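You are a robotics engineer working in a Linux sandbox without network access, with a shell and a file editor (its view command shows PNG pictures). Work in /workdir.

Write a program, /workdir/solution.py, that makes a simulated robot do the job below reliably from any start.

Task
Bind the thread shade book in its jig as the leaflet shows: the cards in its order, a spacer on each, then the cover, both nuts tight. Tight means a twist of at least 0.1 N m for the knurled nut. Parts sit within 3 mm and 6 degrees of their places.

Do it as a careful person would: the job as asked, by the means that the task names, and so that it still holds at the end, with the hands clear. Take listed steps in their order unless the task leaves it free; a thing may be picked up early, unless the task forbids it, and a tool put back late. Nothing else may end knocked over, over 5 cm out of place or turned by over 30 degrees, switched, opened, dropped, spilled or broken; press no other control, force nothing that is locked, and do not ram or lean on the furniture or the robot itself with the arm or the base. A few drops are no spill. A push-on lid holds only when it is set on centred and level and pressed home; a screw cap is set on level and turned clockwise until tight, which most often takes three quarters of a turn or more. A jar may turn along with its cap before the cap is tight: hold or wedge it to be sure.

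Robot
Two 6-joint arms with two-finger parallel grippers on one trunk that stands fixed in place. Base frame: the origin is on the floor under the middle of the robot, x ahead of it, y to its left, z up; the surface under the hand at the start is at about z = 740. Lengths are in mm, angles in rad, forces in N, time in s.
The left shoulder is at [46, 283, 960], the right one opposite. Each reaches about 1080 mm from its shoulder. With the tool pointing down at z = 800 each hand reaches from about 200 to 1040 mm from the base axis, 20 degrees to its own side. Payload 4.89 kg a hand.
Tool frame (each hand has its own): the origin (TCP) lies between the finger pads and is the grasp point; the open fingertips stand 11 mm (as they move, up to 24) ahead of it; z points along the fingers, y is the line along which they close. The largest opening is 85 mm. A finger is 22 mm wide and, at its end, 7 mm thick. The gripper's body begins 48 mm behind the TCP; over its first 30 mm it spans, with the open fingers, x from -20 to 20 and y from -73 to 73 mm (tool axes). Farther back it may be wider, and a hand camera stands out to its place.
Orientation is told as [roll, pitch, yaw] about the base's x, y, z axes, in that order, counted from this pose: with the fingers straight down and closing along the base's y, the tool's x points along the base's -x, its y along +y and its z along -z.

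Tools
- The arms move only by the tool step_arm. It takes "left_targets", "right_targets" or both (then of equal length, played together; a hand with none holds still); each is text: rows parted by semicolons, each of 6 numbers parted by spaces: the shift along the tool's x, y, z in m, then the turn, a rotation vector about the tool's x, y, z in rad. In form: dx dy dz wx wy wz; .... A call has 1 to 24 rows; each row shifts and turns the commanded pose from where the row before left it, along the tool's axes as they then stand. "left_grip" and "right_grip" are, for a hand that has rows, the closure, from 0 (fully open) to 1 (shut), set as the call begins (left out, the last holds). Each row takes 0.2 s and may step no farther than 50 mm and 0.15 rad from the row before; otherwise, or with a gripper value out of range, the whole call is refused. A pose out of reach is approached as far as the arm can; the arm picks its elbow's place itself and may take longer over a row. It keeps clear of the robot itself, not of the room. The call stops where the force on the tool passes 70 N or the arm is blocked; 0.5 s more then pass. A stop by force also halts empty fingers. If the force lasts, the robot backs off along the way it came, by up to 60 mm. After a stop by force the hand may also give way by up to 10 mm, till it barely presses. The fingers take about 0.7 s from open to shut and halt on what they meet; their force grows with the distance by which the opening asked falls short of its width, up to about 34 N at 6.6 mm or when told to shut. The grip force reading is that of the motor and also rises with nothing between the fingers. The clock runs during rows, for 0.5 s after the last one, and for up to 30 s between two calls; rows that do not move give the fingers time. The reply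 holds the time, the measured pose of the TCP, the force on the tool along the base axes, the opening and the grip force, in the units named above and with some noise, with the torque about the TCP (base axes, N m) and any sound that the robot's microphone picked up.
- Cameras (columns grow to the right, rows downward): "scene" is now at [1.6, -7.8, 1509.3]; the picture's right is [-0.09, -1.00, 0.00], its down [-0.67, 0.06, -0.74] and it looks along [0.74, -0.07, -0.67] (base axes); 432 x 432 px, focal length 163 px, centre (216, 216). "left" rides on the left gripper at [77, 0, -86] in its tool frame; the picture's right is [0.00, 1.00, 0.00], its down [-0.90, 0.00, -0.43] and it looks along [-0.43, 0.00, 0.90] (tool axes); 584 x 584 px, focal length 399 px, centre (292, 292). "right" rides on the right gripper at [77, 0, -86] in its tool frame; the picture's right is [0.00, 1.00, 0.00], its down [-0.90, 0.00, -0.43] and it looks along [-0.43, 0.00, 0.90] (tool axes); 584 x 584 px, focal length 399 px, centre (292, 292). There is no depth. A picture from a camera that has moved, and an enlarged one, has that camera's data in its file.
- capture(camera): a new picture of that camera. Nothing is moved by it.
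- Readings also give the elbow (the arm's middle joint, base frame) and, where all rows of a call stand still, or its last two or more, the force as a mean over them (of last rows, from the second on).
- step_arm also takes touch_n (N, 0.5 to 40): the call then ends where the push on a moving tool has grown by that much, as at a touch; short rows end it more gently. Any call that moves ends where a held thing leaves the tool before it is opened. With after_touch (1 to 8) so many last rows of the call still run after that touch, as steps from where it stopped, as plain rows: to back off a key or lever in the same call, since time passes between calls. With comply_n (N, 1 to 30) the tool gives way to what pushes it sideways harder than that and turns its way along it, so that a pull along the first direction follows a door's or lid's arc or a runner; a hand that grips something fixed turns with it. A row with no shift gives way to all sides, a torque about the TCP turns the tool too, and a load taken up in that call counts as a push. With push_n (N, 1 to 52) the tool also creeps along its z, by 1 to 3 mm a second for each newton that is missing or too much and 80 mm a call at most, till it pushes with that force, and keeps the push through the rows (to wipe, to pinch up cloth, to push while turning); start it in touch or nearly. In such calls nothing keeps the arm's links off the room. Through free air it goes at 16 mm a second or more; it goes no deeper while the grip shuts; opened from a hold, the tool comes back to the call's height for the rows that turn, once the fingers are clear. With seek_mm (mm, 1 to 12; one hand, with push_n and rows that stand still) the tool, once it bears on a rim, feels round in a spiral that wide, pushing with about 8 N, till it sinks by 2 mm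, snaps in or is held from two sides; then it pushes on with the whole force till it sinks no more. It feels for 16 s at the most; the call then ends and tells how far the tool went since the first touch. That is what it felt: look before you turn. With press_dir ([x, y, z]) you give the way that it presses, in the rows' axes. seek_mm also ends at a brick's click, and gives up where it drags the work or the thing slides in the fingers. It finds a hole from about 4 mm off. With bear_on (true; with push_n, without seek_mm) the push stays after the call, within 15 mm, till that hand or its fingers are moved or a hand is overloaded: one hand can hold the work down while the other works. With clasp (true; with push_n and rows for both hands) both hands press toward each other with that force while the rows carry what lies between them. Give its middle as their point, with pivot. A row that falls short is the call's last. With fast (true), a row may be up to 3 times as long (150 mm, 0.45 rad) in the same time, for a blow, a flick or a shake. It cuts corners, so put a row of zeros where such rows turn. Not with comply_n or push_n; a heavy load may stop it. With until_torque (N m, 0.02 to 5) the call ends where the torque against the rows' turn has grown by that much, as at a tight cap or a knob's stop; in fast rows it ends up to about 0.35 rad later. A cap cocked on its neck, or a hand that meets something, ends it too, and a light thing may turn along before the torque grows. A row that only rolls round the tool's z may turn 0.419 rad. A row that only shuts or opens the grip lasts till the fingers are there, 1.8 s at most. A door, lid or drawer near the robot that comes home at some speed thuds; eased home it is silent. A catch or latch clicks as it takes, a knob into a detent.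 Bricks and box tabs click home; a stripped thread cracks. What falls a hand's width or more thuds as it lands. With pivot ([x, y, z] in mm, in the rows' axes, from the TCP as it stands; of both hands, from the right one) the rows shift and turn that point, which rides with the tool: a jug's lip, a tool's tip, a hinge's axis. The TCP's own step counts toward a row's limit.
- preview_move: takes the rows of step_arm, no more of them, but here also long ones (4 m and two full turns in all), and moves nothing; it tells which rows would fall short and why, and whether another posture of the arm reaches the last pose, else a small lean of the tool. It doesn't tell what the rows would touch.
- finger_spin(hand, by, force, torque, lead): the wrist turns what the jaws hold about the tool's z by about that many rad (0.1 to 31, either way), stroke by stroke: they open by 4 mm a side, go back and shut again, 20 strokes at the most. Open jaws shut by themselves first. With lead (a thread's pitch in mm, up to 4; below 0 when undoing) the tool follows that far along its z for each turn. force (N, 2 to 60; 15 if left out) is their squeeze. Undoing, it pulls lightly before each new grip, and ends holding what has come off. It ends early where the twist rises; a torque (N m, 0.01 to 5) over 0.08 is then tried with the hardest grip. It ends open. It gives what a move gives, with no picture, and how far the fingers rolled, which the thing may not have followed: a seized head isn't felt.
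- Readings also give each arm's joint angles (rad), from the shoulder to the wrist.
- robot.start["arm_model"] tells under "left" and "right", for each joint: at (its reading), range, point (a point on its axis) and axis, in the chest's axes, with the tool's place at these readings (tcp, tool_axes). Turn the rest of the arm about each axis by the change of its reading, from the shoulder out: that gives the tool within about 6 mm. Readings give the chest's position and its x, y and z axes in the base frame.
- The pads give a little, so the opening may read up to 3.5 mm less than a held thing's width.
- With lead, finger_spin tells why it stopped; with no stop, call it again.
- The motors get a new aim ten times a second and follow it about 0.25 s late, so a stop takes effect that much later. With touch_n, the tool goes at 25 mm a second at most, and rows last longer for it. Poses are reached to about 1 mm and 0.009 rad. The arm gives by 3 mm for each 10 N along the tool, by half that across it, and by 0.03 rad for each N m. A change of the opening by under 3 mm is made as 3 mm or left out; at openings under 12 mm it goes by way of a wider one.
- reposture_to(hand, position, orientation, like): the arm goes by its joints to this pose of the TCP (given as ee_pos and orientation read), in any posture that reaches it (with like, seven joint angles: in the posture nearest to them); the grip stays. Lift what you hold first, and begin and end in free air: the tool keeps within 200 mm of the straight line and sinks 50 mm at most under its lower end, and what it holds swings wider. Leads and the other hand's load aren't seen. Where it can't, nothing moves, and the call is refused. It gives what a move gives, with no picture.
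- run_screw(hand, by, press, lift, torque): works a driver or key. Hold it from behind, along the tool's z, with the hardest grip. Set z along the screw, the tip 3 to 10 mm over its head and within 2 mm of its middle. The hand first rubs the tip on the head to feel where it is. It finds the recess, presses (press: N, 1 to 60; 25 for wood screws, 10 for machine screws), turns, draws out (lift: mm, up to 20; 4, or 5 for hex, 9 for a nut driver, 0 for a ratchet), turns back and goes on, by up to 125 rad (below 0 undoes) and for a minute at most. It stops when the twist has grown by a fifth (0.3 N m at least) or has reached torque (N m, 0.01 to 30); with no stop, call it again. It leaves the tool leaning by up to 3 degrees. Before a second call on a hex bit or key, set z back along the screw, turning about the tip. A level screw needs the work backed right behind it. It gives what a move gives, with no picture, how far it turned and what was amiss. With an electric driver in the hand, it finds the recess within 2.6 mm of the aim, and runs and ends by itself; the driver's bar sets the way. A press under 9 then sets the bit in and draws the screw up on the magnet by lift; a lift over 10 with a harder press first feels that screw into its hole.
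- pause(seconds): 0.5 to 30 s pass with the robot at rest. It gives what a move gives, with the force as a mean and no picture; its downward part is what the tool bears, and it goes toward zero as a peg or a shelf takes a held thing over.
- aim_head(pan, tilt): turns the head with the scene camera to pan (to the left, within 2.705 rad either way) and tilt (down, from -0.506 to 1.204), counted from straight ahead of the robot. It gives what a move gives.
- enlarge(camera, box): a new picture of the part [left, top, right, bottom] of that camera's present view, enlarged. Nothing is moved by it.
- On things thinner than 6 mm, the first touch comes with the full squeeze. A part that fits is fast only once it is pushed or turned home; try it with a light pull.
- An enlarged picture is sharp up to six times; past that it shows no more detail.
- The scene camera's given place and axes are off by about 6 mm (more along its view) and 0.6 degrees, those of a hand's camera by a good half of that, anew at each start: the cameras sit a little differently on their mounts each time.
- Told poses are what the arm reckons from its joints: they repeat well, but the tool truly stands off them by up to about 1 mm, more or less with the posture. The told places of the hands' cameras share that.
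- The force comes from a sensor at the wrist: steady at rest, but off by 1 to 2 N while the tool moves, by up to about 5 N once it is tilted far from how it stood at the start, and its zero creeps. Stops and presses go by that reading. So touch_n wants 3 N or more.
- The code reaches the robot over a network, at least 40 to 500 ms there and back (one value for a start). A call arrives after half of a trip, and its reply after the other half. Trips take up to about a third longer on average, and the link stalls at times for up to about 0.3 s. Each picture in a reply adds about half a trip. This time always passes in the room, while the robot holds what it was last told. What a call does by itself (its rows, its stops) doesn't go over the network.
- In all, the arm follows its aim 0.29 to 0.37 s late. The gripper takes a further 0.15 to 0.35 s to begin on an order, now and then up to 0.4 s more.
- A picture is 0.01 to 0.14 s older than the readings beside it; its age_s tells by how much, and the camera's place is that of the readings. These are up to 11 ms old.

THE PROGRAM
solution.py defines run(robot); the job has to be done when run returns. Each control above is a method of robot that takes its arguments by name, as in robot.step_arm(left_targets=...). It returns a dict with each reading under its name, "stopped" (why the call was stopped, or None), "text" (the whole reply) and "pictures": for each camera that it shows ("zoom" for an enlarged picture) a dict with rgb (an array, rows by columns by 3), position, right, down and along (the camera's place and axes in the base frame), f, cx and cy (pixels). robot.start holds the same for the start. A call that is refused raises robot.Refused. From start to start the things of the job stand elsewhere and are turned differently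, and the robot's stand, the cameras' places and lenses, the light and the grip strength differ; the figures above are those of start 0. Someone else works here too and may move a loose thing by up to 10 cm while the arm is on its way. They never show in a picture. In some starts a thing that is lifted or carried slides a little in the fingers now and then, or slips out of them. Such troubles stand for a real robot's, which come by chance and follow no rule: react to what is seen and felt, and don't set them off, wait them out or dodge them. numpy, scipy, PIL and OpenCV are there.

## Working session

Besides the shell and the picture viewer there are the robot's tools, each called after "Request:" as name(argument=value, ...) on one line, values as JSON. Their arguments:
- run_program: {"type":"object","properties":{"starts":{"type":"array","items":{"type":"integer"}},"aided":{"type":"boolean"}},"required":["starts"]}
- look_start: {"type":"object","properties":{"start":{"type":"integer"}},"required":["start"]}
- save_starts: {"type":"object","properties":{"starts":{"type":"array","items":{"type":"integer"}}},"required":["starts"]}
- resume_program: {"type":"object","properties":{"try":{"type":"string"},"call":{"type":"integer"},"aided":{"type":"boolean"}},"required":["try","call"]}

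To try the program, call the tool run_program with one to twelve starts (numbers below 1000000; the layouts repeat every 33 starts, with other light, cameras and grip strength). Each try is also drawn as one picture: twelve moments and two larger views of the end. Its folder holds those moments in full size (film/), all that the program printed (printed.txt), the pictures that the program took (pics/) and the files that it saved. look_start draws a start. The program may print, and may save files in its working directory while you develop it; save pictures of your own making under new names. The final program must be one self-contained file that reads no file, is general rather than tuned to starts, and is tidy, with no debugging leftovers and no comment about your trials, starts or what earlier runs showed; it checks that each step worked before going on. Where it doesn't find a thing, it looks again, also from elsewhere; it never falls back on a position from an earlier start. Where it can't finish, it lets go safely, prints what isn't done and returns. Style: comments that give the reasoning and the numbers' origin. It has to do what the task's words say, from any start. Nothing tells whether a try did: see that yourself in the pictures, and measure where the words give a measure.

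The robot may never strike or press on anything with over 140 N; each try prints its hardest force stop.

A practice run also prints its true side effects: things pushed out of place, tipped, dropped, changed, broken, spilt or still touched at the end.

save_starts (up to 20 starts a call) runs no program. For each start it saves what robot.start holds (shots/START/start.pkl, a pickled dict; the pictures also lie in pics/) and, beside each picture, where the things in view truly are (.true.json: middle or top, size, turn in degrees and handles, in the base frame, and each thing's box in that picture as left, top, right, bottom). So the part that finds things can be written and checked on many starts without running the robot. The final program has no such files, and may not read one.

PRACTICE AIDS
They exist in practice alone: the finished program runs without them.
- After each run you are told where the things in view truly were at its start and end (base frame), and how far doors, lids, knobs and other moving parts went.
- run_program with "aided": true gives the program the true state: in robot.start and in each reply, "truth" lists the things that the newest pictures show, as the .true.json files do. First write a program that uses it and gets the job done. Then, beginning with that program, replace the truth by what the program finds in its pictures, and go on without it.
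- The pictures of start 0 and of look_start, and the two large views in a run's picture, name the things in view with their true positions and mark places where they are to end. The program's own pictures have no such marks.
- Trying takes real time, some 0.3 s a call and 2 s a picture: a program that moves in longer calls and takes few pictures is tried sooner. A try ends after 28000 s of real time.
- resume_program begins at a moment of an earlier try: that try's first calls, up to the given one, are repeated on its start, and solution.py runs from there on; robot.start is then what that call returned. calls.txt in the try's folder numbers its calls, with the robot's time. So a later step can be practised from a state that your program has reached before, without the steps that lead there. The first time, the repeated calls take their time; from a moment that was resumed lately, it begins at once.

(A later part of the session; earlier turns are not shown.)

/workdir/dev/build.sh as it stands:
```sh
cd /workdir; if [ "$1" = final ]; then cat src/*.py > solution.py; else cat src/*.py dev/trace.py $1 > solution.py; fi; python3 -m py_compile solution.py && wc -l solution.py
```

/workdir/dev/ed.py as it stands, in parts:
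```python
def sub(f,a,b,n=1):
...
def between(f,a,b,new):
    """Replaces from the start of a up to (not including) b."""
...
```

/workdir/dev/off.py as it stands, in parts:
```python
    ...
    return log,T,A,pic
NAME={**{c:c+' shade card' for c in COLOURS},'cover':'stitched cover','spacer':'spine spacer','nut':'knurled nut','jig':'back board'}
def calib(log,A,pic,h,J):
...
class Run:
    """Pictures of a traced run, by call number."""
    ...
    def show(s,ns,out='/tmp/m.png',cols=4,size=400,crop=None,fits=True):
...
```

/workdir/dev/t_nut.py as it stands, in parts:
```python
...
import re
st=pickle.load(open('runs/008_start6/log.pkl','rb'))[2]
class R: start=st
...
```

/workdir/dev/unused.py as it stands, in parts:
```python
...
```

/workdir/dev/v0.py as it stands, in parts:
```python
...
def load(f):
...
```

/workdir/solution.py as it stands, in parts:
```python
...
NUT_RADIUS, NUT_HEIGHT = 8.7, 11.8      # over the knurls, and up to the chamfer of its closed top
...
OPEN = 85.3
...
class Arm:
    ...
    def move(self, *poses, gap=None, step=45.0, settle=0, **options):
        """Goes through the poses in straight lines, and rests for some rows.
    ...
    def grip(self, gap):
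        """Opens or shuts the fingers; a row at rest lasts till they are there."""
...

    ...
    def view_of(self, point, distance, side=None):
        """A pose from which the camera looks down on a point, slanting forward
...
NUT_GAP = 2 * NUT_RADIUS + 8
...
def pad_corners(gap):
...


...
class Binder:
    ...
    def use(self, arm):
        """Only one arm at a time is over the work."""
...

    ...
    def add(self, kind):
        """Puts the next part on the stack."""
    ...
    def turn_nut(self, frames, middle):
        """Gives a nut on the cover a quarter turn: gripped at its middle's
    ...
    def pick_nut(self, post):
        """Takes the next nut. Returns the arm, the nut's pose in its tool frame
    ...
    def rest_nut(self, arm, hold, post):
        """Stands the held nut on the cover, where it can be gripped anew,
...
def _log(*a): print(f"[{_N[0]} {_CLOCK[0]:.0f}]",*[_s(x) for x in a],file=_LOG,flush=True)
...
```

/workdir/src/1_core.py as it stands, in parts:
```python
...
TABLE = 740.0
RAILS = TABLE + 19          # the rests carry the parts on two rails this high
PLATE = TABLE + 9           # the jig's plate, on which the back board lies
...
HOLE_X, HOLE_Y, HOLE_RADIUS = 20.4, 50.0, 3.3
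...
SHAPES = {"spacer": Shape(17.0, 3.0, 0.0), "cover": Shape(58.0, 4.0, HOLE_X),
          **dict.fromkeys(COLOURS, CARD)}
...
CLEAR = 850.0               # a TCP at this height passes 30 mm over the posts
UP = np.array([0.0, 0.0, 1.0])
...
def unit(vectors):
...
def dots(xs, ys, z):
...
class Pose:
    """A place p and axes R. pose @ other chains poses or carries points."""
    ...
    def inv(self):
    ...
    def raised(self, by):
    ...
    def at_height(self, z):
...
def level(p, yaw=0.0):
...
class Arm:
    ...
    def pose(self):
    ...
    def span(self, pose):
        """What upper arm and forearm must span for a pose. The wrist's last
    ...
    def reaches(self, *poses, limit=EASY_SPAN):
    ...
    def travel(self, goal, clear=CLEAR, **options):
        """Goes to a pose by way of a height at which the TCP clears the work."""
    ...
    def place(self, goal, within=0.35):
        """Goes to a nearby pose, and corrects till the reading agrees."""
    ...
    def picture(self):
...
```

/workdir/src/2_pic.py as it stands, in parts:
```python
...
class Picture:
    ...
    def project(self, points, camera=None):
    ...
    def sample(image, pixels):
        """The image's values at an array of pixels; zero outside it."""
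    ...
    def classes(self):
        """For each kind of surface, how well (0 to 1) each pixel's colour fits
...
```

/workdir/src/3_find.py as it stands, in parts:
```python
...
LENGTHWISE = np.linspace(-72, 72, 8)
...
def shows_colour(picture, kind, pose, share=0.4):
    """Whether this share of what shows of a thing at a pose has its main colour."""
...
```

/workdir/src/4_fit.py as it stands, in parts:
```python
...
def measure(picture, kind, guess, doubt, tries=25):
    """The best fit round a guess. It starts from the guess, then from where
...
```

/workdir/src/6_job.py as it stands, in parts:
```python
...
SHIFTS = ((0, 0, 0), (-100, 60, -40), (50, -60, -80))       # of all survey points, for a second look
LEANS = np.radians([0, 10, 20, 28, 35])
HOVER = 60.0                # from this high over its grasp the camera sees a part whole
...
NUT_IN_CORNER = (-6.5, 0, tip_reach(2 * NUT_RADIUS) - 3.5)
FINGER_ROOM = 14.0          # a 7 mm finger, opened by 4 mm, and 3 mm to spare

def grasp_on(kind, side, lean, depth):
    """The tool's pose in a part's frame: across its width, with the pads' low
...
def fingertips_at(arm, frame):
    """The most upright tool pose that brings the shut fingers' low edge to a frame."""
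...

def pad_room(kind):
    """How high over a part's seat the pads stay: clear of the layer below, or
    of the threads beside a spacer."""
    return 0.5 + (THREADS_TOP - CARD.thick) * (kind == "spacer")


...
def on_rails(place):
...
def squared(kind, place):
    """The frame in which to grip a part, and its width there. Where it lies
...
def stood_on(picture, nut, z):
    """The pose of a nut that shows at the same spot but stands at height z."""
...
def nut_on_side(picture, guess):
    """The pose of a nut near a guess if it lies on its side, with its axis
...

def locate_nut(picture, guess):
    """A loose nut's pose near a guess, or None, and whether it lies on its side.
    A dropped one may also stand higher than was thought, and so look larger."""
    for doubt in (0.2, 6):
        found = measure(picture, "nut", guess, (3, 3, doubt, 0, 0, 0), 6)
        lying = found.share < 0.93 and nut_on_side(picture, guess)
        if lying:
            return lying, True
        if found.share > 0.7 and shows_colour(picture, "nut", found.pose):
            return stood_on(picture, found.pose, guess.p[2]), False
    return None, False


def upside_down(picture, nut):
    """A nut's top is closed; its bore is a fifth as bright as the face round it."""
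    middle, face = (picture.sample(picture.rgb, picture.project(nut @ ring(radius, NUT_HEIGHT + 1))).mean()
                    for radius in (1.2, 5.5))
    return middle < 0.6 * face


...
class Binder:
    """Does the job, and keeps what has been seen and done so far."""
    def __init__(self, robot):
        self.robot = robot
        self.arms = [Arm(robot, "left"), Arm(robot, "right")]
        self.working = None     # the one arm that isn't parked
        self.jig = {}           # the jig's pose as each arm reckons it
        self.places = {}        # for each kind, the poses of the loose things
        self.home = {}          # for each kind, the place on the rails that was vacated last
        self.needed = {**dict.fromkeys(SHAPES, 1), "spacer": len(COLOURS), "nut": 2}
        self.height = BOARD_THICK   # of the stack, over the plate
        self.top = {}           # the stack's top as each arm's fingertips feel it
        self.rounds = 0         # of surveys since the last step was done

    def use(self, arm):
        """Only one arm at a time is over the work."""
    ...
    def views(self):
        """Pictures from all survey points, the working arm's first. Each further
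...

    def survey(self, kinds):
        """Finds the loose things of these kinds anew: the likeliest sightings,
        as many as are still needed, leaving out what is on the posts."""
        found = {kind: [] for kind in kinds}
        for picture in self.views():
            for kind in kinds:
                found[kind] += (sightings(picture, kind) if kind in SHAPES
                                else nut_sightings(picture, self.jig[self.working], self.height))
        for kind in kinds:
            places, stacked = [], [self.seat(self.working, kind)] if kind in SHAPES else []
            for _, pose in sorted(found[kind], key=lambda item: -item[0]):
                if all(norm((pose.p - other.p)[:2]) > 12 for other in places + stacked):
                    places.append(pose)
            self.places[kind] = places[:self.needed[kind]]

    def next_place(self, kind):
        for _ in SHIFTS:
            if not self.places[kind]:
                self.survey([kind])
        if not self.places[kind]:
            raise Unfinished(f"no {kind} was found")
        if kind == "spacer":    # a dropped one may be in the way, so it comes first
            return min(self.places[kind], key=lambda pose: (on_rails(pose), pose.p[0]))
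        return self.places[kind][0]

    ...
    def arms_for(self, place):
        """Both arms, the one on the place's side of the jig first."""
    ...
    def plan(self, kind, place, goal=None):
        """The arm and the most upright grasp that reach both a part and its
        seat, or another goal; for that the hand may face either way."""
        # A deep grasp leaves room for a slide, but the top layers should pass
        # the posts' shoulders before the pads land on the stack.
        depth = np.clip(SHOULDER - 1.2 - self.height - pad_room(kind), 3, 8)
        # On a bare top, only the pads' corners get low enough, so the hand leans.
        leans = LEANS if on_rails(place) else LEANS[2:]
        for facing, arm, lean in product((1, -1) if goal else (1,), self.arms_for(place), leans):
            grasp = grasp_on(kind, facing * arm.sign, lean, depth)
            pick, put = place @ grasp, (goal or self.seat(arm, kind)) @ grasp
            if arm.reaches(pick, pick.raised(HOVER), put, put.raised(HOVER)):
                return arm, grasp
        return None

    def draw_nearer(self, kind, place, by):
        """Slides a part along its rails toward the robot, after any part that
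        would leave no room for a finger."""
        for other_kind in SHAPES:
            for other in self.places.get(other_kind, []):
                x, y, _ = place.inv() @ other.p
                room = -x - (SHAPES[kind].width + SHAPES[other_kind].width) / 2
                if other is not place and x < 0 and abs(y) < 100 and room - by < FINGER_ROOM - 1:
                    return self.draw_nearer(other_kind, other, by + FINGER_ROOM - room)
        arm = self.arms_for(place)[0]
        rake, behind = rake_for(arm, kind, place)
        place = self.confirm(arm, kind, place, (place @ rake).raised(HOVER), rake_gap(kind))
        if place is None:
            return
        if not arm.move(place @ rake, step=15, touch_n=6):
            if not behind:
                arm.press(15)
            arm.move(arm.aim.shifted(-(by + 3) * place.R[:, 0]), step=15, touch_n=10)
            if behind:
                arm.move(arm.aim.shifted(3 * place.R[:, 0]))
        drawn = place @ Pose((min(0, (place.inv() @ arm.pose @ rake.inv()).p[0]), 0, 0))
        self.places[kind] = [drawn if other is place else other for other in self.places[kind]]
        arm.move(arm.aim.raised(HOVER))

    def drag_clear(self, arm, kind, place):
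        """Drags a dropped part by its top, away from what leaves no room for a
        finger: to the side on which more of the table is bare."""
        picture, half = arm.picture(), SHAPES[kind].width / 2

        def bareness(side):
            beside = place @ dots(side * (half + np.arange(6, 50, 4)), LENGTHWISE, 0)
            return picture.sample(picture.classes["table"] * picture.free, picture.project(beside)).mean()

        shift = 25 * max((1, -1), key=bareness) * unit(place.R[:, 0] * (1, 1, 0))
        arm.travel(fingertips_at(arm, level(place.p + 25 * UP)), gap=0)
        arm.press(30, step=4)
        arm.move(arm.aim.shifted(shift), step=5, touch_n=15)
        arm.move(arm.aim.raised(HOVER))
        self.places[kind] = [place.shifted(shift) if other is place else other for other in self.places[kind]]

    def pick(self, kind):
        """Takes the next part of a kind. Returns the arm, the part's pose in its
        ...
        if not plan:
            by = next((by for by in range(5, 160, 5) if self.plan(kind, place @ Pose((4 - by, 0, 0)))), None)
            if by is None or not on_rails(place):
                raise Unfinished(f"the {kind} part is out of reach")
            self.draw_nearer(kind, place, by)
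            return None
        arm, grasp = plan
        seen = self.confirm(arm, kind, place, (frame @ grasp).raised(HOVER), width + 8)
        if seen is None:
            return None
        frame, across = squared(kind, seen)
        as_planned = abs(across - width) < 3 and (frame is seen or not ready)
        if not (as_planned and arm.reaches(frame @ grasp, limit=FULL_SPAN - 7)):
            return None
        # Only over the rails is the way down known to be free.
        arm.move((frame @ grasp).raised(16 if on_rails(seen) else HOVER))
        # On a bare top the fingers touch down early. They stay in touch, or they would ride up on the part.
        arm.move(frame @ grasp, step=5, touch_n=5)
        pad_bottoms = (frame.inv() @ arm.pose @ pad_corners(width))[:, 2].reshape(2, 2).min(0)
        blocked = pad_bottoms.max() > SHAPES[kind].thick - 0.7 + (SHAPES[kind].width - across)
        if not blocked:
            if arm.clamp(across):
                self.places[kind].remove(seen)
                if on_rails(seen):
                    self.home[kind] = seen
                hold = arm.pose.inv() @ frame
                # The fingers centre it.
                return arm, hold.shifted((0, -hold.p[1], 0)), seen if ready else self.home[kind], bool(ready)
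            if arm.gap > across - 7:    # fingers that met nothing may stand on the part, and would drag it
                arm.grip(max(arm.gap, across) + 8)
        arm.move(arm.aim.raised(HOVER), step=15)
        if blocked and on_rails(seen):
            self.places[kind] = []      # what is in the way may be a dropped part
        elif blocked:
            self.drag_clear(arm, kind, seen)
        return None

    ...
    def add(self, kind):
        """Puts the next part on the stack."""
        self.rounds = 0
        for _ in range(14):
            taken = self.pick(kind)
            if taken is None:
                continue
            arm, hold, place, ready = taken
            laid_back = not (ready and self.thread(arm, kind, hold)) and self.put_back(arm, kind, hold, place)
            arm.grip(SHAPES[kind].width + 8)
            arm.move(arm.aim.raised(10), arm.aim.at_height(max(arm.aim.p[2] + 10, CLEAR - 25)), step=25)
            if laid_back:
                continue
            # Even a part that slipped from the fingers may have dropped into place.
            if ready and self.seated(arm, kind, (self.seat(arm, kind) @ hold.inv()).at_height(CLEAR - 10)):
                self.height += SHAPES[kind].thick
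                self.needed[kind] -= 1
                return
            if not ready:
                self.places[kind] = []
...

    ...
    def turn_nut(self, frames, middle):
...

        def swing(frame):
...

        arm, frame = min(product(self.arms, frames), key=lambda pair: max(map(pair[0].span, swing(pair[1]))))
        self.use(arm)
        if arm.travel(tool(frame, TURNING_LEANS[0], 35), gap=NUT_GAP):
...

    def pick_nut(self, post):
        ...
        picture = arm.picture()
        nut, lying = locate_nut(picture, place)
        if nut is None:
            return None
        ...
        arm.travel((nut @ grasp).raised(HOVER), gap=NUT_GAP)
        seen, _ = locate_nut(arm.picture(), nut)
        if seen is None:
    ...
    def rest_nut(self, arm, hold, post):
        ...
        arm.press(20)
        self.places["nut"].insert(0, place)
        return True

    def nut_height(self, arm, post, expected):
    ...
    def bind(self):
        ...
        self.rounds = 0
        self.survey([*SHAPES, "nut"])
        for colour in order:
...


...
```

View /tmp/m.png

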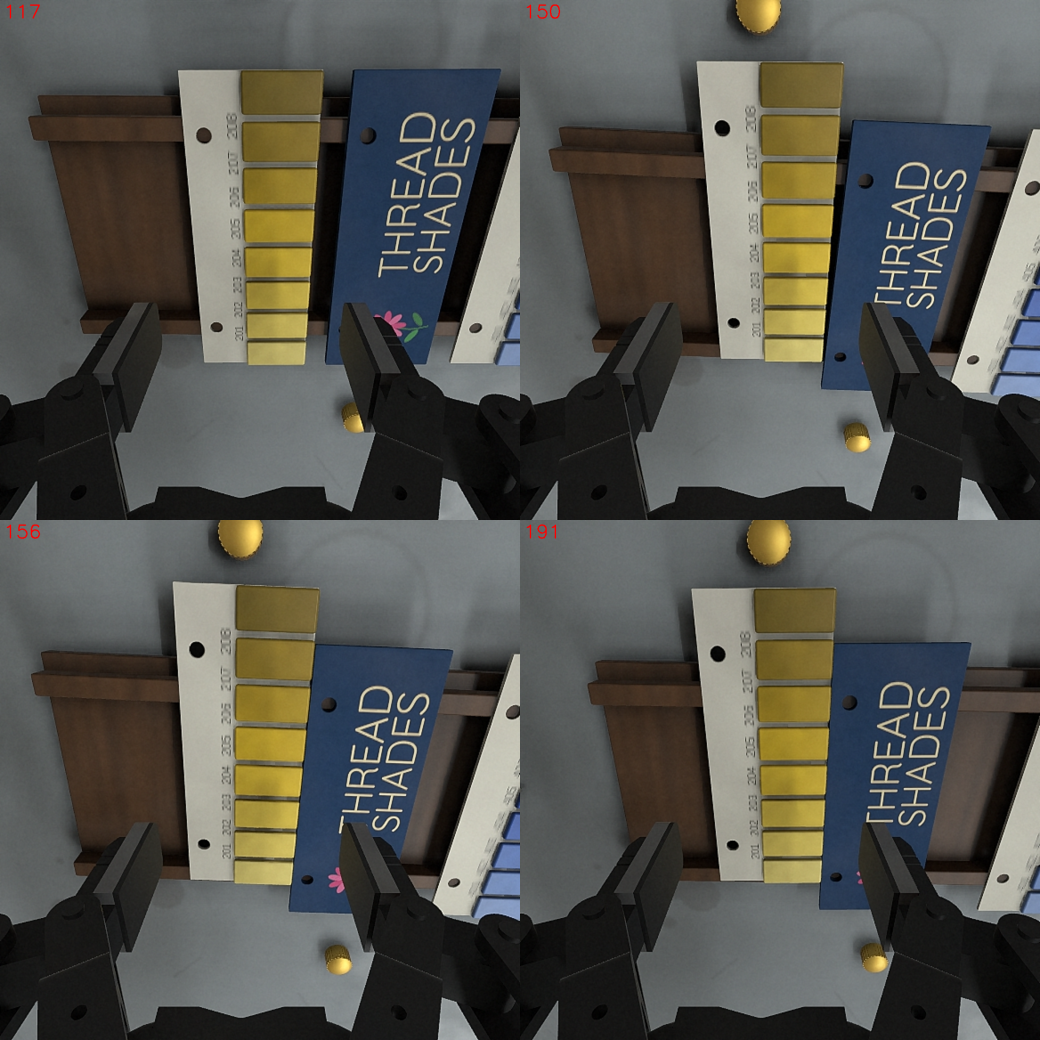

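```bash
cd /workdir; awk -F'[][ ]' '$2>=322' runs/034_start1995/trace.txt | grep -v -E "measure|plan_nut|sight " | sed 's/STOP stopped in row/ST/; s/: the force on the tool changed.*/ touch/' | cut -c1-170 | head -170
```

```text
[323 641] > pick_nut left post
[330 656]    step_arm r (812.20,-19.40,810.20) F (-0.10,0.30,0.20) gap 25.50 
[331 659] < pick_nut (R,<0.2,0.0,27.9 y-0.003 t3.136>,True)
[331 659] > set_nut R <0.2,0.0,27.9 y-0.003 t3.136> left post
[332 661]    step_arm r (830.50,21.10,836.10) F (-1.10,0.70,-0.40) gap 10.10 ST 6 (right hand): the held thing left the tool; the commanded 
[332 661] < set_nut False
[332 661] > rest_nut R <0.2,0.0,27.9 y-0.003 t3.136> left post
[332 661] < rest_nut False
[334 664] > tighten left post 4.80
[335 666] > nut_height R left post 4.80
[336 666] < nut_height None
[336 666] < tighten False
[336 666] > pick_nut left post
[343 681]    step_arm l (706.50,331.40,767.70) F (0.00,0.90,1.00) gap 25.20 
[344 683] < pick_nut (L,<-0.5,0.0,27.5 y0.001 t3.138>,True)
[344 683] > set_nut L <-0.5,0.0,27.5 y0.001 t3.138> left post
[345 685]    step_arm l (738.80,256.30,849.70) F (-0.40,0.80,0.20) gap 9.20 ST 6 (left hand): the held thing left the tool; the commanded p
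[345 685] < set_nut False
[345 685] > rest_nut L <-0.5,0.0,27.5 y0.001 t3.138> left post
[345 685] < rest_nut False
[347 688] > tighten left post 4.80
[348 691] > nut_height L left post 4.80
[349 691] < nut_height None
[349 691] < tighten False
[349 691] > pick_nut left post
[349 691] > survey (nut)
[365 730] < survey None {spacer:() cover:() red:() yellow:() green:() blue:() purple:() nut:(<709.6,332.7,740.0 y-0.050 t0.000>,<838.1,-0.7,749.0 y-0.050 t0.000>)}
[373 750]    step_arm l (708.20,329.80,767.00) F (-0.20,0.30,0.60) gap 25.50 
[374 752] < pick_nut (L,<0.3,0.0,26.9 y-0.000 t3.139>,True)
[374 752] > set_nut L <0.3,0.0,26.9 y-0.000 t3.139> left post
[375 755]    step_arm l (829.70,43.00,849.60) F (-0.20,1.60,0.80) gap 9.20 ST 14 (left hand): the held thing left the tool; the commanded 
[375 755] < set_nut False
[375 755] > rest_nut L <0.3,0.0,26.9 y-0.000 t3.139> left post
[375 755] < rest_nut False
[377 759] > tighten left post 4.80
[378 760] > nut_height L left post 4.80
[379 760] < nut_height None
[379 760] < tighten False
[379 760] > pick_nut left post
[385 771]    step_arm l (846.50,10.00,804.60) F (-1.00,0.70,1.50) gap 25.50 ST 3 (left hand) touch
[389 777] < pick_nut None
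[389 777] > pick_nut left post
[389 777] > survey (nut)
[405 815] < survey None {spacer:() cover:() red:() yellow:() green:() blue:() purple:() nut:(<963.8,-3.1,740.0 y-0.050 t0.000>,<848.0,-3.2,749.0 y-0.050 t0.000>)}
[414 841]    step_arm r (959.30,-11.50,769.20) F (0.80,0.60,-1.00) gap 25.20 
[415 844] < pick_nut (R,<-9.2,0.0,29.0 y-0.004 t2.595>,False)
[415 844] > rest_nut R <-9.2,0.0,29.0 y-0.004 t2.595> left post
[417 850]    step_arm r (811.00,-27.90,810.30) F (0.00,0.20,0.50) gap 16.80 ST 10 (right hand) touch
[418 851] < rest_nut True
[420 854] > pick_nut left post
[423 863] > turn_nut (<811.0,-22.3,782.6 y1.600 t0.000>,<811.0,-22.3,782.6 y1.300 t0.000>,<811.0,-22.3,782.6 y1.900 t0.000>,<811.0,-22.3,782.6 y-1.542 t0.000>,<811.0,-22.
[426 874]    step_arm r (816.40,-37.40,806.70) F (0.60,1.70,-0.50) gap 25.20 
[429 881]    step_arm r (806.00,-7.70,808.30) F (-0.90,1.20,-0.70) gap 16.00 
[431 884] < turn_nut None
[431 884] < pick_nut None
[431 884] > pick_nut left post
[433 888] > turn_nut (<812.2,-23.8,782.6 y0.013 t0.000>,<812.2,-23.8,782.6 y0.188 t0.000>,<812.2,-23.8,782.6 y0.362 t0.000>,<812.2,-23.8,782.6 y0.537 t0.000>,<812.2,-23.8
[436 900]    step_arm r (803.70,-9.80,805.10) F (-1.30,4.00,-1.30) gap 25.20 
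[439 908]    step_arm r (820.60,-37.10,809.30) F (0.00,0.70,0.00) gap 16.00 
[441 911] < turn_nut None
[441 911] < pick_nut None
[441 911] > pick_nut left post
[444 919] > turn_nut (<812.3,-23.6,782.6 y2.200 t0.000>,<812.3,-23.6,782.6 y1.900 t0.000>,<812.3,-23.6,782.6 y2.500 t0.000>,<812.3,-23.6,782.6 y-0.942 t0.000>,<812.3,-23.
[446 925]    step_arm r (817.70,-38.70,806.80) F (0.70,2.50,0.00) gap 25.20 
[449 932]    step_arm r (807.10,-8.30,809.20) F (-1.00,0.90,-0.70) gap 16.00 
[451 935] < turn_nut None
[451 935] < pick_nut None
[451 935] > pick_nut left post
[453 938] > turn_nut (<812.4,-24.6,782.6 y0.013 t0.000>,<812.4,-24.6,782.6 y0.188 t0.000>,<812.4,-24.6,782.6 y0.362 t0.000>,<812.4,-24.6,782.6 y0.537 t0.000>,<812.4,-24.6
[456 951]    step_arm r (803.50,-10.30,804.90) F (-2.40,2.70,-0.90) gap 25.50 
[459 958]    step_arm r (820.20,-37.70,809.30) F (0.00,0.10,-0.30) gap 16.50 
[461 961] < turn_nut None
[461 961] < pick_nut None
[461 961] > pick_nut left post
[464 969] > turn_nut (<812.2,-24.5,782.6 y2.000 t0.000>,<812.2,-24.5,782.6 y1.700 t0.000>,<812.2,-24.5,782.6 y2.300 t0.000>,<812.2,-24.5,782.6 y-1.142 t0.000>,<812.2,-24.
[466 976]    step_arm r (818.70,-39.40,806.90) F (0.00,2.20,-0.20) gap 25.50 
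[469 983]    step_arm r (805.00,-10.40,809.80) F (-1.00,0.60,-0.50) gap 16.00 
[471 986] < turn_nut None
[471 986] < pick_nut None
[471 986] > pick_nut left post
[473 989] > turn_nut (<812.8,-26.1,782.6 y0.013 t0.000>,<812.8,-26.1,782.6 y0.188 t0.000>,<812.8,-26.1,782.6 y0.362 t0.000>,<812.8,-26.1,782.6 y0.537 t0.000>,<812.8,-26.1
[476 1002]    step_arm r (804.20,-12.30,805.10) F (-2.60,3.10,-1.70) gap 25.50 
[479 1009]    step_arm r (820.40,-39.30,809.30) F (-0.20,0.20,0.30) gap 16.00 
[481 1012] < turn_nut None
[481 1012] < pick_nut None
[481 1012] > pick_nut left post
[484 1021] > turn_nut (<813.0,-24.7,782.6 y2.000 t0.000>,<813.0,-24.7,782.6 y1.700 t0.000>,<813.0,-24.7,782.6 y2.300 t0.000>,<813.0,-24.7,782.6 y-1.142 t0.000>,<813.0,-24
[486 1027]    step_arm r (819.80,-39.20,806.90) F (0.50,1.50,-0.80) gap 24.90 
[489 1034]    step_arm r (806.80,-10.60,809.10) F (-0.40,1.00,-0.20) gap 15.70 
[491 1037] < turn_nut None
[491 1037] < pick_nut None
[491 1037] > pick_nut left post
[493 1040] > turn_nut (<813.7,-25.3,782.6 y0.013 t0.000>,<813.7,-25.3,782.6 y0.188 t0.000>,<813.7,-25.3,782.6 y0.362 t0.000>,<813.7,-25.3,782.6 y0.537 t0.000>,<813.7,-25.
[496 1054]    step_arm r (805.30,-11.30,805.20) F (-1.80,3.70,-1.50) gap 25.50 
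[499 1061]    step_arm r (821.10,-38.40,809.00) F (-0.10,0.30,1.30) gap 16.00 
[501 1064] < turn_nut None
[501 1064] < pick_nut None
[504 1073] end
```

```bash
cd /workdir; cat > /tmp/v.py <<'E'
exec(open('dev/off.py').read())
r=Run('034_start1995')
print([n for n in r.by if 330<n<425])
ns=[n for n in r.by if 379<n<387]+[423,433]
r.show(ns,cols=2,size=520,fits=True)
E
python3 /tmp/v.py; awk -F'[][ ]' '$2>=379 && $2<=389' runs/034_start1995/trace.txt | cut -c1-200
```

```text
[336, 339, 341, 349, 351, 353, 356, 360, 362, 365, 369, 371, 379, 381, 383, 391, 393, 396, 400, 402, 405, 409, 412, 423]
[379 760]   measure pic379 nut <830.7,28.2,791.5 y1.559 t0.000> sh 0.56 d [-0.4  2.2  4.2] [0. 0. 0.]
[379 760] < nut_height None
[379 760] < tighten False
[379 760] > pick_nut left post
[381 763]   measure pic381 nut <840.5,-12.4,749.0 y-0.050 t0.000> sh 0.53 d [  3.  -11.5   0. ] [0. 0. 0.]
[381 763]   measure pic381 nut <838.5,-11.0,777.3 y-0.050 t0.000> sh 1.00 d [  1.  -10.2  28.3] [0. 0. 0.]
[381 763] > plan_nut pic381 (<838.8,-12.1,749.0 y-0.011 t0.000>,<838.8,-12.1,749.0 y0.163 t0.000>,<838.8,-12.1,749.0 y0.338 t0.000>,<838.8,-12.1,749.0 y0.512 t0.000>,<838.8,-12.1,749.0 y0.687 t0.000>,
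[381 763] < plan_nut (L,<4.0,0.0,27.4 y-0.000 t3.142>,<838.8,-12.1,749.0 y1.210 t0.000>)
[383 767]   measure pic383 nut <838.5,-11.0,749.0 y1.210 t0.000> sh 0.74 d [ 0.9  0.7 -0. ] [0. 0. 0.]
[383 767]   measure pic383 nut <839.4,-8.7,777.9 y1.210 t0.000> sh 1.00 d [ 3.3  0.7 28.9] [0. 0. 0.]
[385 771]    step_arm l (846.50,10.00,804.60) F (-1.00,0.70,1.50) gap 25.50 STOP stopped in row 3 (left hand): the force on the tool changed by as much as w
[389 777] < pick_nut None
[389 777] > pick_nut left post
[389 777] > survey (nut)
```

View /tmp/m.png

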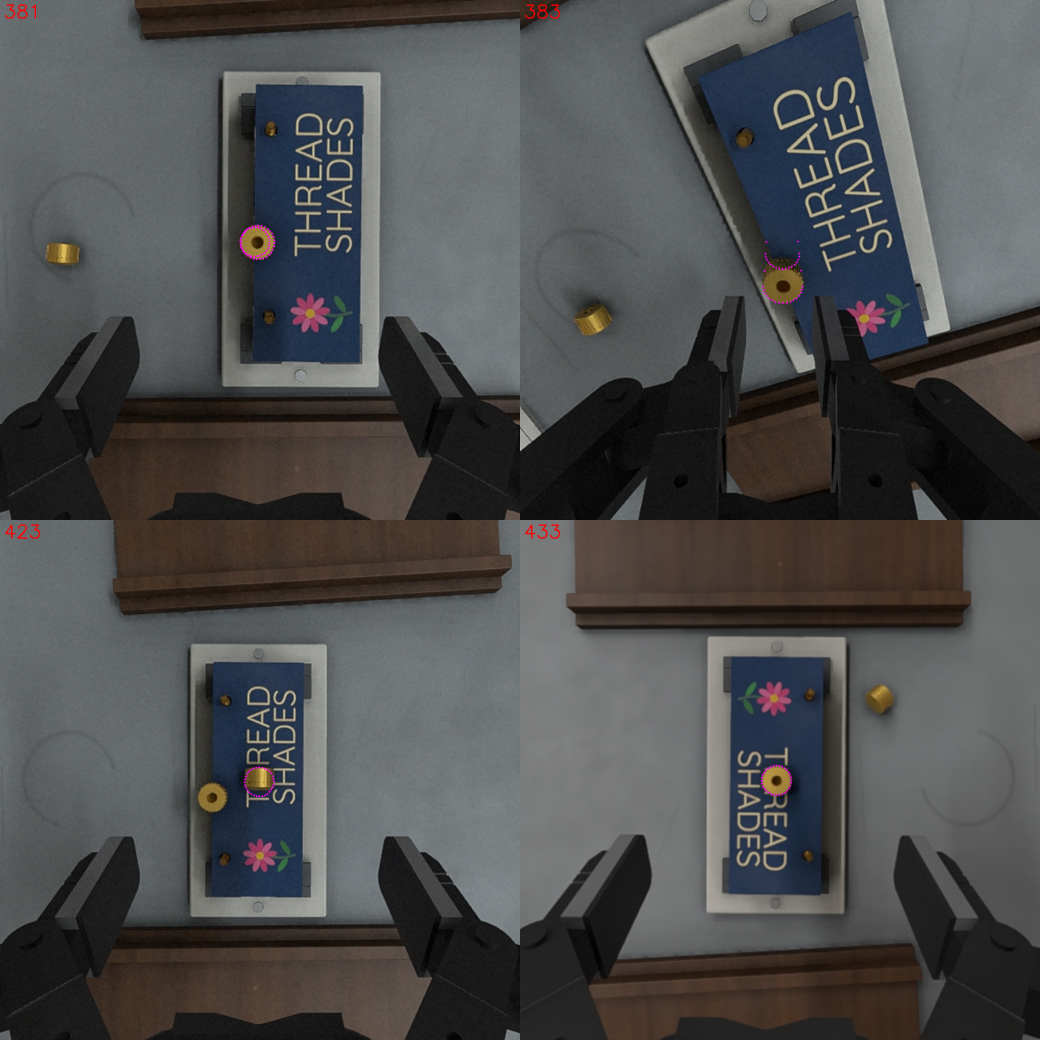

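```bash
cd /workdir; cat > /tmp/v.py <<'E'
exec(open('dev/off.py').read())
L=pickle.load(open('dev/layouts.pkl','rb'))
print(type(L), (list(L.items())[0] if isinstance(L,dict) else L[0]))
E
python3 /tmp/v.py | cut -c1-1500; ls dev
```

```text
<class 'dict'> (0, [{'name': 'red shade card', 'centre': [811.0, -89.0, 761.0], 'size': [150.0, 58.0, 5.0], 'yaw': -87.0, 'tilt': 0, 'foot_top_z': [759.0, 764.0], 'box': [204, 216, 227, 224]}, {'name': 'spine spacer', 'centre': [788.0, -362.0, 760.0], 'size': [150.0, 17.0, 3.0], 'yaw': -76.0, 'tilt': 0, 'foot_top_z': [759.0, 762.0], 'box': [245, 216, 266, 223]}, {'name': 'yellow shade card', 'centre': [987.0, 310.0, 761.0], 'size': [150.0, 58.0, 5.0], 'yaw': -80.0, 'tilt': 0, 'foot_top_z': [759.0, 764.0], 'box': [148, 203, 170, 211]}, {'name': 'spine spacer', 'centre': [836.0, -349.0, 760.0], 'size': [150.0, 17.0, 3.0], 'yaw': -76.0, 'tilt': 0, 'foot_top_z': [759.0, 762.0], 'box': [242, 211, 262, 218]}, {'name': 'green shade card', 'centre': [716.0, -94.0, 761.0], 'size': [150.0, 58.0, 5.0], 'yaw': -87.0, 'tilt': 0, 'foot_top_z': [759.0, 764.0], 'box': [205, 225, 230, 235]}, {'name': 'spine spacer', 'centre': [885.0, -337.0, 760.0], 'size': [150.0, 17.0, 3.0], 'yaw': -76.0, 'tilt': 0, 'foot_top_z': [759.0, 762.0], 'box': [239, 207, 258, 213]}, {'name': 'blue shade card', 'centre': [800.0, 278.0, 761.0], 'size': [150.0, 58.0, 5.0], 'yaw': -80.0, 'tilt': 0, 'foot_top_z': [759.0, 764.0], 'box': [147, 220, 171, 230]}, {'name': 'spine spacer', 'centre': [933.0, -324.0, 760.0], 'size': [150.0, 17.0, 3.0], 'yaw': -76.0, 'tilt': 0, 'foot_top_z': [759.0, 762.0], 'box': [236, 204, 254, 209]}, {'name': 'purple shade card', 'centre': [906.0, -84.0, 761.0], 'size': [150.0, 58.0, 5.0], 'ya
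ba0.py
ba1.py
base.py
base2.py
build.sh
ed.py
ev.sh
expo.py
kin.py
layouts.pkl
leaf.py
mont.py
nutview.py
off.py
resume.py
slides.py
src_024
src_031
stats.py
t_cal.py
t_cls.py
t_det.py
t_gain.py
t_leaf.py
t_leaf2.py
t_loc.py
t_mask.py
t_model.py
t_nut.py
t_part.py
t_plan.py
t_pmodel.py
t_seat.py
t_val.py
tr.sh
trace.py
unused.py
v0.py
x.py
x2.py
x_drop.py
x_flip.py
x_ndrop.py
x_nut.py
x_nut2.py
x_nut3.py
x_nut4.py
```

```bash
cd /workdir; cat > /tmp/v.py <<'E'
exec(open('dev/off.py').read())
L=pickle.load(open('dev/layouts.pkl','rb'))
st=pickle.load(open('runs/008_start6/log.pkl','rb'))[2]
class R0: start=st
B=Binder(R0)
for k,T in sorted(L.items()):
    g=lambda n:[t for t in T if t['name']==n]
    jb=g('back board')[0]; J=level([*jb['centre'][:2],PLATE],np.radians((jb['yaw']+180)%180-90))
    sp=g('spine spacer'); sy=np.mean([s['centre'][1] for s in sp]); sx=max(s['centre'][0] for s in sp)
    out=[]
    for a in B.arms:
        seat=J@Pose((HOLE_X,0,26))
        row=[]
        for lean in np.radians([35,42]):
            gr=grasp_on('spacer',a.sign,lean,3); put=seat@gr
            P=level([sx,sy,RAILS])@gr
            row+=[a.span(put.raised(HOVER)),a.span(put.at_height(CLEAR-10)),a.span(P.raised(HOVER))]
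        out.append(np.round(row))
    ys=[t['centre'][1] for t in T if 'card' in t['name'] or 'cover' in t['name']]
    print(k,J.p[:2],round(sy),sx,out[0 if sy>J.p[1] else 1], min(ys),max(ys))
E
python3 /tmp/v.py
```

```text
0 [811.  80.] -337 982.0 [737. 735. 823. 725. 724. 825.] -94.0 310.0
1 [861.  30.] -411 923.0 [765. 763. 776. 755. 754. 781.] -193.0 318.0
2 [861.  80.] -323 915.0 [783. 781. 755. 772. 771. 757.] -131.0 321.0
3 [811. 130.] -264 1044.0 [759. 757. 880. 746. 745. 880.] -60.0 345.0Traceback (most recent call last):
  File "/tmp/v.py", line 8, in <module>
    jb=g('back board')[0]; J=level([*jb['centre'][:2],PLATE],np.radians((jb['yaw']+180)%180-90))
       ~~~~~~~~~~~~~~~^^^
IndexError: list index out of range
```

```bash
cd /workdir; sed -i "s/    jb=g('back board')\[0\]/    if not g('back board') or not g('spine spacer'): print(k,'hidden'); continue\n    jb=g('back board')[0]/" /tmp/v.py; python3 /tmp/v.py
```

```text
0 [811.  80.] -337 982.0 [737. 735. 823. 725. 724. 825.] -94.0 310.0
1 [861.  30.] -411 923.0 [765. 763. 776. 755. 754. 781.] -193.0 318.0
2 [861.  80.] -323 915.0 [783. 781. 755. 772. 771. 757.] -131.0 321.0
3 [811. 130.] -264 1044.0 [759. 757. 880. 746. 745. 880.] -60.0 345.0
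4 hidden
5 [811.  80.] -301 909.0 [737. 735. 747. 725. 724. 748.] -115.0 352.0
6 [811.  80.] -327 877.0 [737. 735. 717. 725. 724. 720.] -104.0 336.0
7 [811. -20.] -430 1034.0 [702. 700. 888. 692. 691. 894.] -221.0 171.0
8 [861. 130.] -292 951.0 [804. 802. 788. 792. 791. 789.] -87.0 324.0
9 hidden
10 [811.  30.] -403 870.0 [718. 716. 722. 707. 706. 728.] -187.0 231.0
11 [811. 180.] -253 1003.0 [783. 781. 839. 770. 769. 838.] -42.0 374.0
12 hidden
13 [811. 130.] -280 910.0 [759. 757. 746. 746. 745. 747.] -46.0 409.0
14 hidden
15 [811. -20.] -439 845.0 [702. 700. 706. 692. 691. 714.] -223.0 155.0
16 [811.  80.] -360 864.0 [737. 735. 709. 725. 724. 712.] -108.0 338.0
17 hidden
18 hidden
19 [811.  80.] -343 861.0 [737. 735. 703. 725. 724. 707.] -139.0 294.0
20 [811. 130.] -315 910.0 [759. 757. 749. 746. 745. 751.] -60.0 375.0
21 [861.  80.] -351 924.0 [783. 781. 767. 772. 771. 770.] -91.0 288.0
22 [811. -20.] -381 987.0 [702. 700. 833. 692. 691. 837.] -197.0 212.0
23 [811. 180.] -258 897.0 [783. 781. 733. 770. 769. 732.] -40.0 378.0
24 [811.  30.] -374 859.0 [718. 716. 706. 707. 706. 711.] -179.0 279.0
25 [861. 130.] -304 911.0 [804. 802. 749. 792. 791. 750.] -70.0 352.0
26 [811.  80.] -340 936.0 [737. 735. 777. 725. 724. 780.] -126.0 299.0
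27 [811.  80.] -321 922.0 [737. 735. 761. 725. 724. 763.] -113.0 263.0
28 [811. 130.] -276 1021.0 [759. 757. 857. 746. 745. 858.] -92.0 381.0
29 [811.  80.] -324 980.0 [737. 735. 819. 725. 724. 821.] -150.0 283.0
30 [811. 180.] -216 889.0 [783. 781. 725. 770. 769. 723.] -43.0 414.0
31 hidden
32 [861.  80.] -333 1016.0 [783. 781. 856. 772. 771. 858.] -123.0 338.0
```

```bash
cd /workdir; cp -r src dev/src_034; cat > /tmp/e.py <<'E'
exec(open('dev/ed.py').read())
sub('6',"LEANS = np.radians([0, 10, 20, 28, 35])","LEANS = np.radians([0, 10, 20, 28, 35, 40])")
sub('6',"if arm.reaches(pick, pick.raised(HOVER), put, put.raised(HOVER)):","if arm.reaches(pick, pick.raised(HOVER), put, put.at_height(CLEAR - 10)):")
between('6',"    def draw_nearer(self, kind, place, by):","        arm = self.arms_for(place)[0]\n        rake,",'''    def neighbour(self, kind, place, side):
        """The gap to the next part on a part's near (-1) or far (1) side, with
        that one's kind and pose."""
        found = [(np.inf, None, None)]
        for other_kind in SHAPES:
            for other in self.places[other_kind]:
                x, y, _ = place.inv() @ other.p
                if other is not place and side * x > 0 and abs(y) < 100:
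                    found.append((abs(x) - (SHAPES[kind].width + SHAPES[other_kind].width) / 2, other_kind, other))
        return min(found, key=lambda item: item[0])

    def draw_nearer(self, kind, place, by):
        """Slides a part along its rails toward the robot, after any part that
        would leave no room for a finger."""
        room, other_kind, other = self.neighbour(kind, place, -1)
        if room - by < FINGER_ROOM - 1:
            return self.draw_nearer(other_kind, other, by + FINGER_ROOM - room)
''')
print(open('dev/ed.py').read())
E
python3 /tmp/e.py; grep -n "def draw_nearer" -A12 src/6_job.py
```

```text
def sub(f,a,b,n=1):
    f=f if '/' in f else [g for g in __import__('glob').glob('src/*.py') if g.startswith('src/'+f)][0]
    s=open(f).read(); assert a in s,(f,a); assert n!=1 or s.count(a)==1,('many',a); open(f,'w').write(s.replace(a,b))
def between(f,a,b,new):
    """Replaces from the start of a up to (not including) b."""
    f=[g for g in __import__('glob').glob('src/*.py') if g.startswith('src/'+f)][0]
    s=open(f).read(); i=s.index(a); j=s.index(b,i+1) if b else len(s); open(f,'w').write(s[:i]+new+s[j:])

428:    def draw_nearer(self, kind, place, by):
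429-        """Slides a part along its rails toward the robot, after any part that
430-        would leave no room for a finger."""
431-        room, other_kind, other = self.neighbour(kind, place, -1)
432-        if room - by < FINGER_ROOM - 1:
433-            return self.draw_nearer(other_kind, other, by + FINGER_ROOM - room)
434-        arm = self.arms_for(place)[0]
435-        rake, behind = rake_for(arm, kind, place)
436-        place = self.confirm(arm, kind, place, (place @ rake).raised(HOVER), rake_gap(kind))
437-        if place is None:
438-            return
439-        if not arm.move(place @ rake, step=15, touch_n=6):
440-            if not behind:
```

```bash
cd /workdir; cat > /tmp/e.py <<'E'
exec(open('dev/ed.py').read())
sub('6','''        that one's kind and pose."""
        found = [(np.inf, None, None)]''','''        that one's kind and pose; 1000 mm stands for none."""
        found = [(1000, None, None)]''')
between('6',"    def drag_clear(self, arm, kind, place):","        arm.travel(fingertips_at(arm, level(place.p + 25 * UP)), gap=0)",'''    def drag(self, arm, kind, place, by):
        """Drags a dropped part crosswise by its top, away from what leaves no
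        room for a finger."""
        shift = by * unit(place.R[:, 0] * (1, 1, 0))
''')
sub('6','''def pad_room(kind):''','''def barer_side(picture, kind, place):
    """On which side of a part more of the table is bare: 1 (the spine's) or -1."""
    def bareness(side):
        beside = place @ dots(side * (SHAPES[kind].width / 2 + np.arange(6, 50, 4)), LENGTHWISE, 0)
        return picture.sample(picture.classes["table"] * picture.free, picture.project(beside)).mean()

    return max((1, -1), key=bareness)


def pad_room(kind):''')
sub('6','''        if seen is None:
            return None
        frame, across = squared(kind, seen)
''','''        if seen is None:
            return None
        near, far = (self.neighbour(kind, seen, side)[0] for side in (-1, 1))
        by = np.clip((far - near) / 2, min(far - FINGER_ROOM, 0), max(FINGER_ROOM - near, 0))
        if on_rails(seen) and abs(by) > 4:      # a finger would land on the part beside it
            self.drag(arm, kind, seen, by)
            return None
        frame, across = squared(kind, seen)
''')
sub('6','''        if blocked and on_rails(seen):
            self.places[kind] = []      # what is in the way may be a dropped part
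        elif blocked:
            self.drag_clear(arm, kind, seen)
''','''        if on_rails(seen):
            self.places[kind] = []      # what was in the way may be a part that has moved
        elif blocked:
            self.drag(arm, kind, seen, 25 * barer_side(arm.picture(), kind, seen))
''')
between('6',"    def survey(self, kinds):","        for picture in self.views():\n            for kind in kinds:",'''    def survey(self):
        """Finds the loose things anew: of each kind the likeliest sightings, as
        many as are still needed, leaving out what is on the posts."""
        kinds = [kind for kind, count in self.needed.items() if count]
        found = {kind: [] for kind in kinds}
''')
sub('6',"self.survey([kind])","self.survey()")
sub('6','self.survey([*SHAPES, "nut"])',"self.survey()")
between('6',"def locate_nut(picture, guess):","def upside_down",'''def locate_nut(picture, guess, cover):
    """A loose nut's pose near a guess, or None, and whether it lies on its side.
    A dropped one may also stand higher than was thought, and so look larger: at
    the cover's edge, only that tells if it is on the cover or on the plate."""
    heights = [guess.p[2]] if guess.p[2] == TABLE else [PLATE, cover]
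    for doubt in (0.2, 6):
        found = measure(picture, "nut", guess, (3, 3, doubt, 0, 0, 0), 6)
        lying = found.share < 0.93 and nut_on_side(picture, guess)
        if lying:
            return lying, True
        if found.share > 0.7 and shows_colour(picture, "nut", found.pose):
            return stood_on(picture, found.pose, min(heights, key=lambda z: abs(z - found.pose.p[2]))), False
    return None, False


''')
sub('6',"        nut, lying = locate_nut(picture, place)\n","        cover = self.jig[arm].p[2] + self.height\n        nut, lying = locate_nut(picture, place, cover)\n")
sub('6',"seen, _ = locate_nut(arm.picture(), nut)","seen, _ = locate_nut(arm.picture(), nut, cover)")
sub('6','''        arm, frame = min(product(self.arms, frames), key=lambda pair: max(map(pair[0].span, swing(pair[1]))))
''','''        # A further quarter turn must go on the same way round, or it would undo the last.
        onward = [frame for frame in frames if self.turning is None or np.cos(frame.yaw - self.turning) > 0]
        arm, frame = min(product(self.arms, onward), key=lambda pair: max(map(pair[0].span, swing(pair[1]))))
        self.turning = frame.yaw
''')
sub('6','''        self.places["nut"].insert(0, place)
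''','''        self.places["nut"].insert(0, place)
        self.turning = None
''')
sub('6','''        self.rounds = 0         # of surveys since the last step was done
''','''        self.rounds = 0         # of surveys since the last step was done
        self.turning = None     # the direction in which the nut on the cover was last turned over
''')
sub('6',"for _ in range(14):","for _ in range(ATTEMPTS):",2)
sub('6',"FINGER_ROOM = 14.0 ","ATTEMPTS = 24               # for one part; each step of recovering a dropped one takes one\nFINGER_ROOM = 14.0 ")
E
python3 /tmp/e.py; grep -n "def stood_on" -A5 src/6_job.py; grep -n "at_height" src/1_core.py | head -3; cat dev/x_drop.py dev/x_flip.py
```

```text
168:def stood_on(picture, nut, z):
169-    """The pose of a nut that shows at the same spot but stands at height z."""
170-    middle = NUT_HEIGHT / 2 * UP
171-    return level(picture.on_plane(picture.project(nut.p + middle), z + middle[2]), nut.yaw).at_height(z)
172-
173-
123:    def at_height(self, z):
288:        over = [pose.at_height(clear) for pose in (start, goal) if pose.p[2] < clear - 1]
341:            self.move(self.aim.at_height(TABLE + 20), step=5, touch_n=4)


# ======== development: lets parts fall at random moments of the carry ========
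_RNG=[None]; _ARMED={}; _DONE=set()
_thread0=Binder.thread
def _thread(self,arm,kind,hold):
    if _RNG[0] is None: _RNG[0]=np.random.default_rng(int(abs(arm.robot.start['left_ee_pos'][0])*10+abs(arm.robot.start['right_ee_pos'][1])*1000)+_SEED)
    if self.height not in _DONE and _RNG[0].random()<_P:
        _ARMED[arm.side]=[int(_RNG[0].integers(2,15)),SHAPES[kind].width]
    _DONE.add(self.height)
    try: return _thread0(self,arm,kind,hold)
    finally: _ARMED.clear()
Binder.thread=_thread
_ga=_Robot.__getattr__
def _ga2(s,n):
    g=_ga(s,n)
    if n!='step_arm': return g
    def h(**k):
        side='left' if 'left_targets' in k else 'right'
        if side not in _ARMED: return g(**k)
        rows=k[side+'_targets'].split(';'); c,w=_ARMED[side]
        if c>=len(rows): _ARMED[side][0]-=len(rows); return g(**k)
        del _ARMED[side]; key=side+'_targets'
        if c: g(**{**k,key:';'.join(rows[:c])})
        g(**{key:';'.join((rows[c:]+['0 0 0 0 0 0']*3)[:3]),side+'_grip':1-(w+3.5)/OPEN})
        r=dict(g(**{key:'0 0 0 0 0 0',side+'_grip':1-(w-8)/OPEN})); r['stopped']='held thing (injected)'; _log('  INJECT held thing',r[side+'_ee_pos'])
        return r
    return h
_Robot.__getattr__=_ga2
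_SEED=0; _P=0.6
def _nofasten(self,post): raise Unfinished('(nuts skipped)')
Binder.fasten=_nofasten


# lays the second nut on its side, on the cover or where it came from
_fasten0=Binder.fasten
def _fasten(self,post):
    if post=='right post':
        rng=np.random.default_rng(int(self.robot.start['left_ee_pos'][0]*10))
        for _ in range(3):
            taken=self.pick_nut(post)
            if taken: break
        if taken:
            arm,hold,ready=taken; origin=arm.pose@hold
            ok=self.rest_nut(arm,hold,post); arm.grip(NUT_GAP); arm.move(arm.aim.raised(20),step=10)
            if ok:
                place=self.places['nut'][0]; arm=self.arms_for(place)[0]; self.use(arm)
                arm.travel(arm.view_of(place.p,220),gap=OPEN); nut,_=locate_nut(arm.picture(),place)
                _log('  INJECT flip',nut)
                if nut is not None:
                    self.turn_nut([level(nut.p,y) for y in np.arange(0,6.2,.17)],7)
                    arm=self.arms_for(origin)[0]; self.use(arm)
                    arm.travel(arm.view_of(place.p,220),gap=OPEN); nut,lying=locate_nut(arm.picture(),place)
                    if lying and rng.random()<.7:
                        g=nut_grasp(); fr=min((level(nut.p,nut.yaw+k) for k in (0,np.pi)),key=lambda f:abs(arm.twist(f@g)))
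                        goal=level(origin.p,origin.yaw+rng.choice([0,np.pi])+rng.uniform(-.3,.3)).at_height(TABLE+1.5)@g
                        if arm.reaches(goal,goal.at_height(CLEAR)):
                            arm.travel((fr@g).raised(30),gap=NUT_GAP); arm.move(fr@g,step=5,touch_n=5); arm.clamp(17.4)
                            arm.travel(goal.raised(20)); arm.move(goal,step=5,touch_n=4); arm.grip(NUT_GAP); arm.move(arm.aim.raised(40))
                            self.places['nut']=[]; _log('  INJECT lying on table',goal)
    return _fasten0(self,post)
Binder.fasten=_fasten
_ud=upside_down
def upside_down(p,n):
    r=_ud(p,n); _log('  upside_down',r); return r
_ln=locate_nut
def locate_nut(p,n):
    r=_ln(p,n); _log('  locate_nut',p,r[0],'LYING' if r[1] else ''); return r
```

```bash
cd /workdir; python3 - <<'E'
exec(open('dev/ed.py').read())
sub('6',"heights = [guess.p[2]] if guess.p[2] == TABLE else [PLATE, cover]","heights = [TABLE] if guess.p[2] < PLATE - 3 else [PLATE, cover]")
E
cat > dev/x_mix.py <<'E'


# ======== development: crowded parts, the last lean, and nuts turned over ========
LEANS=np.radians([0,10,20,28,40])
_DONE=set(); _RNG=[None]
def _rng(self):
    if _RNG[0] is None: _RNG[0]=np.random.default_rng(int(abs(self.robot.start['left_ee_pos'][0])*10+abs(self.robot.start['right_ee_pos'][1])*1000))
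    return _RNG[0]
_pick0=Binder.pick
def _pick(self,kind):
    t=_pick0(self,kind); rng=_rng(self)
    if t and t[3] and self.height not in _DONE and len([d for d in _DONE if d<0])<3:
        _DONE.add(self.height)
        arm,hold,place,_=t
        side=min((-1,1),key=lambda s:self.neighbour(kind,place,s)[0]); gap=self.neighbour(kind,place,side)[0]
        if gap<45 and rng.random()<.5:
            _DONE.add(-self.height)
            goal=place@Pose((side*(gap-rng.uniform(0,7)),rng.uniform(-15,15)*(1 if kind!='spacer' else .3),0))
            tool=goal@hold.inv(); depth=-(hold.inv()@pad_corners(SHAPES[kind].width))[:,2].min()
            if arm.reaches(tool):
                arm.travel(tool.raised(depth+5.5),clear=tool.p[2]+20); arm.grip(SHAPES[kind].width+5); arm.move(arm.aim.raised(40))
                _log('  INJECT crowded',kind,goal); self.places[kind].append(goal); return None
    return t
Binder.pick=_pick
_fasten0=Binder.fasten
def _fasten(self,post):
    if post=='right post':
        rng=_rng(self)
        for _ in range(3):
            taken=self.pick_nut(post)
            if taken: break
        if taken:
            arm,hold,ready=taken
            ok=self.rest_nut(arm,hold,post); arm.grip(NUT_GAP); arm.move(arm.aim.raised(20),step=10)
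            if ok:
                self.turning=rng.uniform(0,6.28)
                for i in range(rng.integers(1,3)):
                    place=self.places['nut'][0]; arm=self.arms_for(place)[0]; self.use(arm)
                    arm.travel(arm.view_of(place.p,220),gap=OPEN); nut,lying=locate_nut(arm.picture(),place,place.p[2])
                    _log('  INJECT flip',nut,lying)
                    if nut is None: break
                    self.turn_nut([level(nut.p,y) for y in (nut.yaw+np.array([0,np.pi]) if lying else np.arange(0,6.2,.17))],NUT_RADIUS if lying else 7)
                self.turning=None
    return _fasten0(self,post)
Binder.fasten=_fasten
E
sh dev/build.sh dev/x_mix.py; python3 -c "import ast;ast.parse(open('solution.py').read())"; python3 dev/unused.py
```

```text
1738 solution.py
['__matmul__']
```

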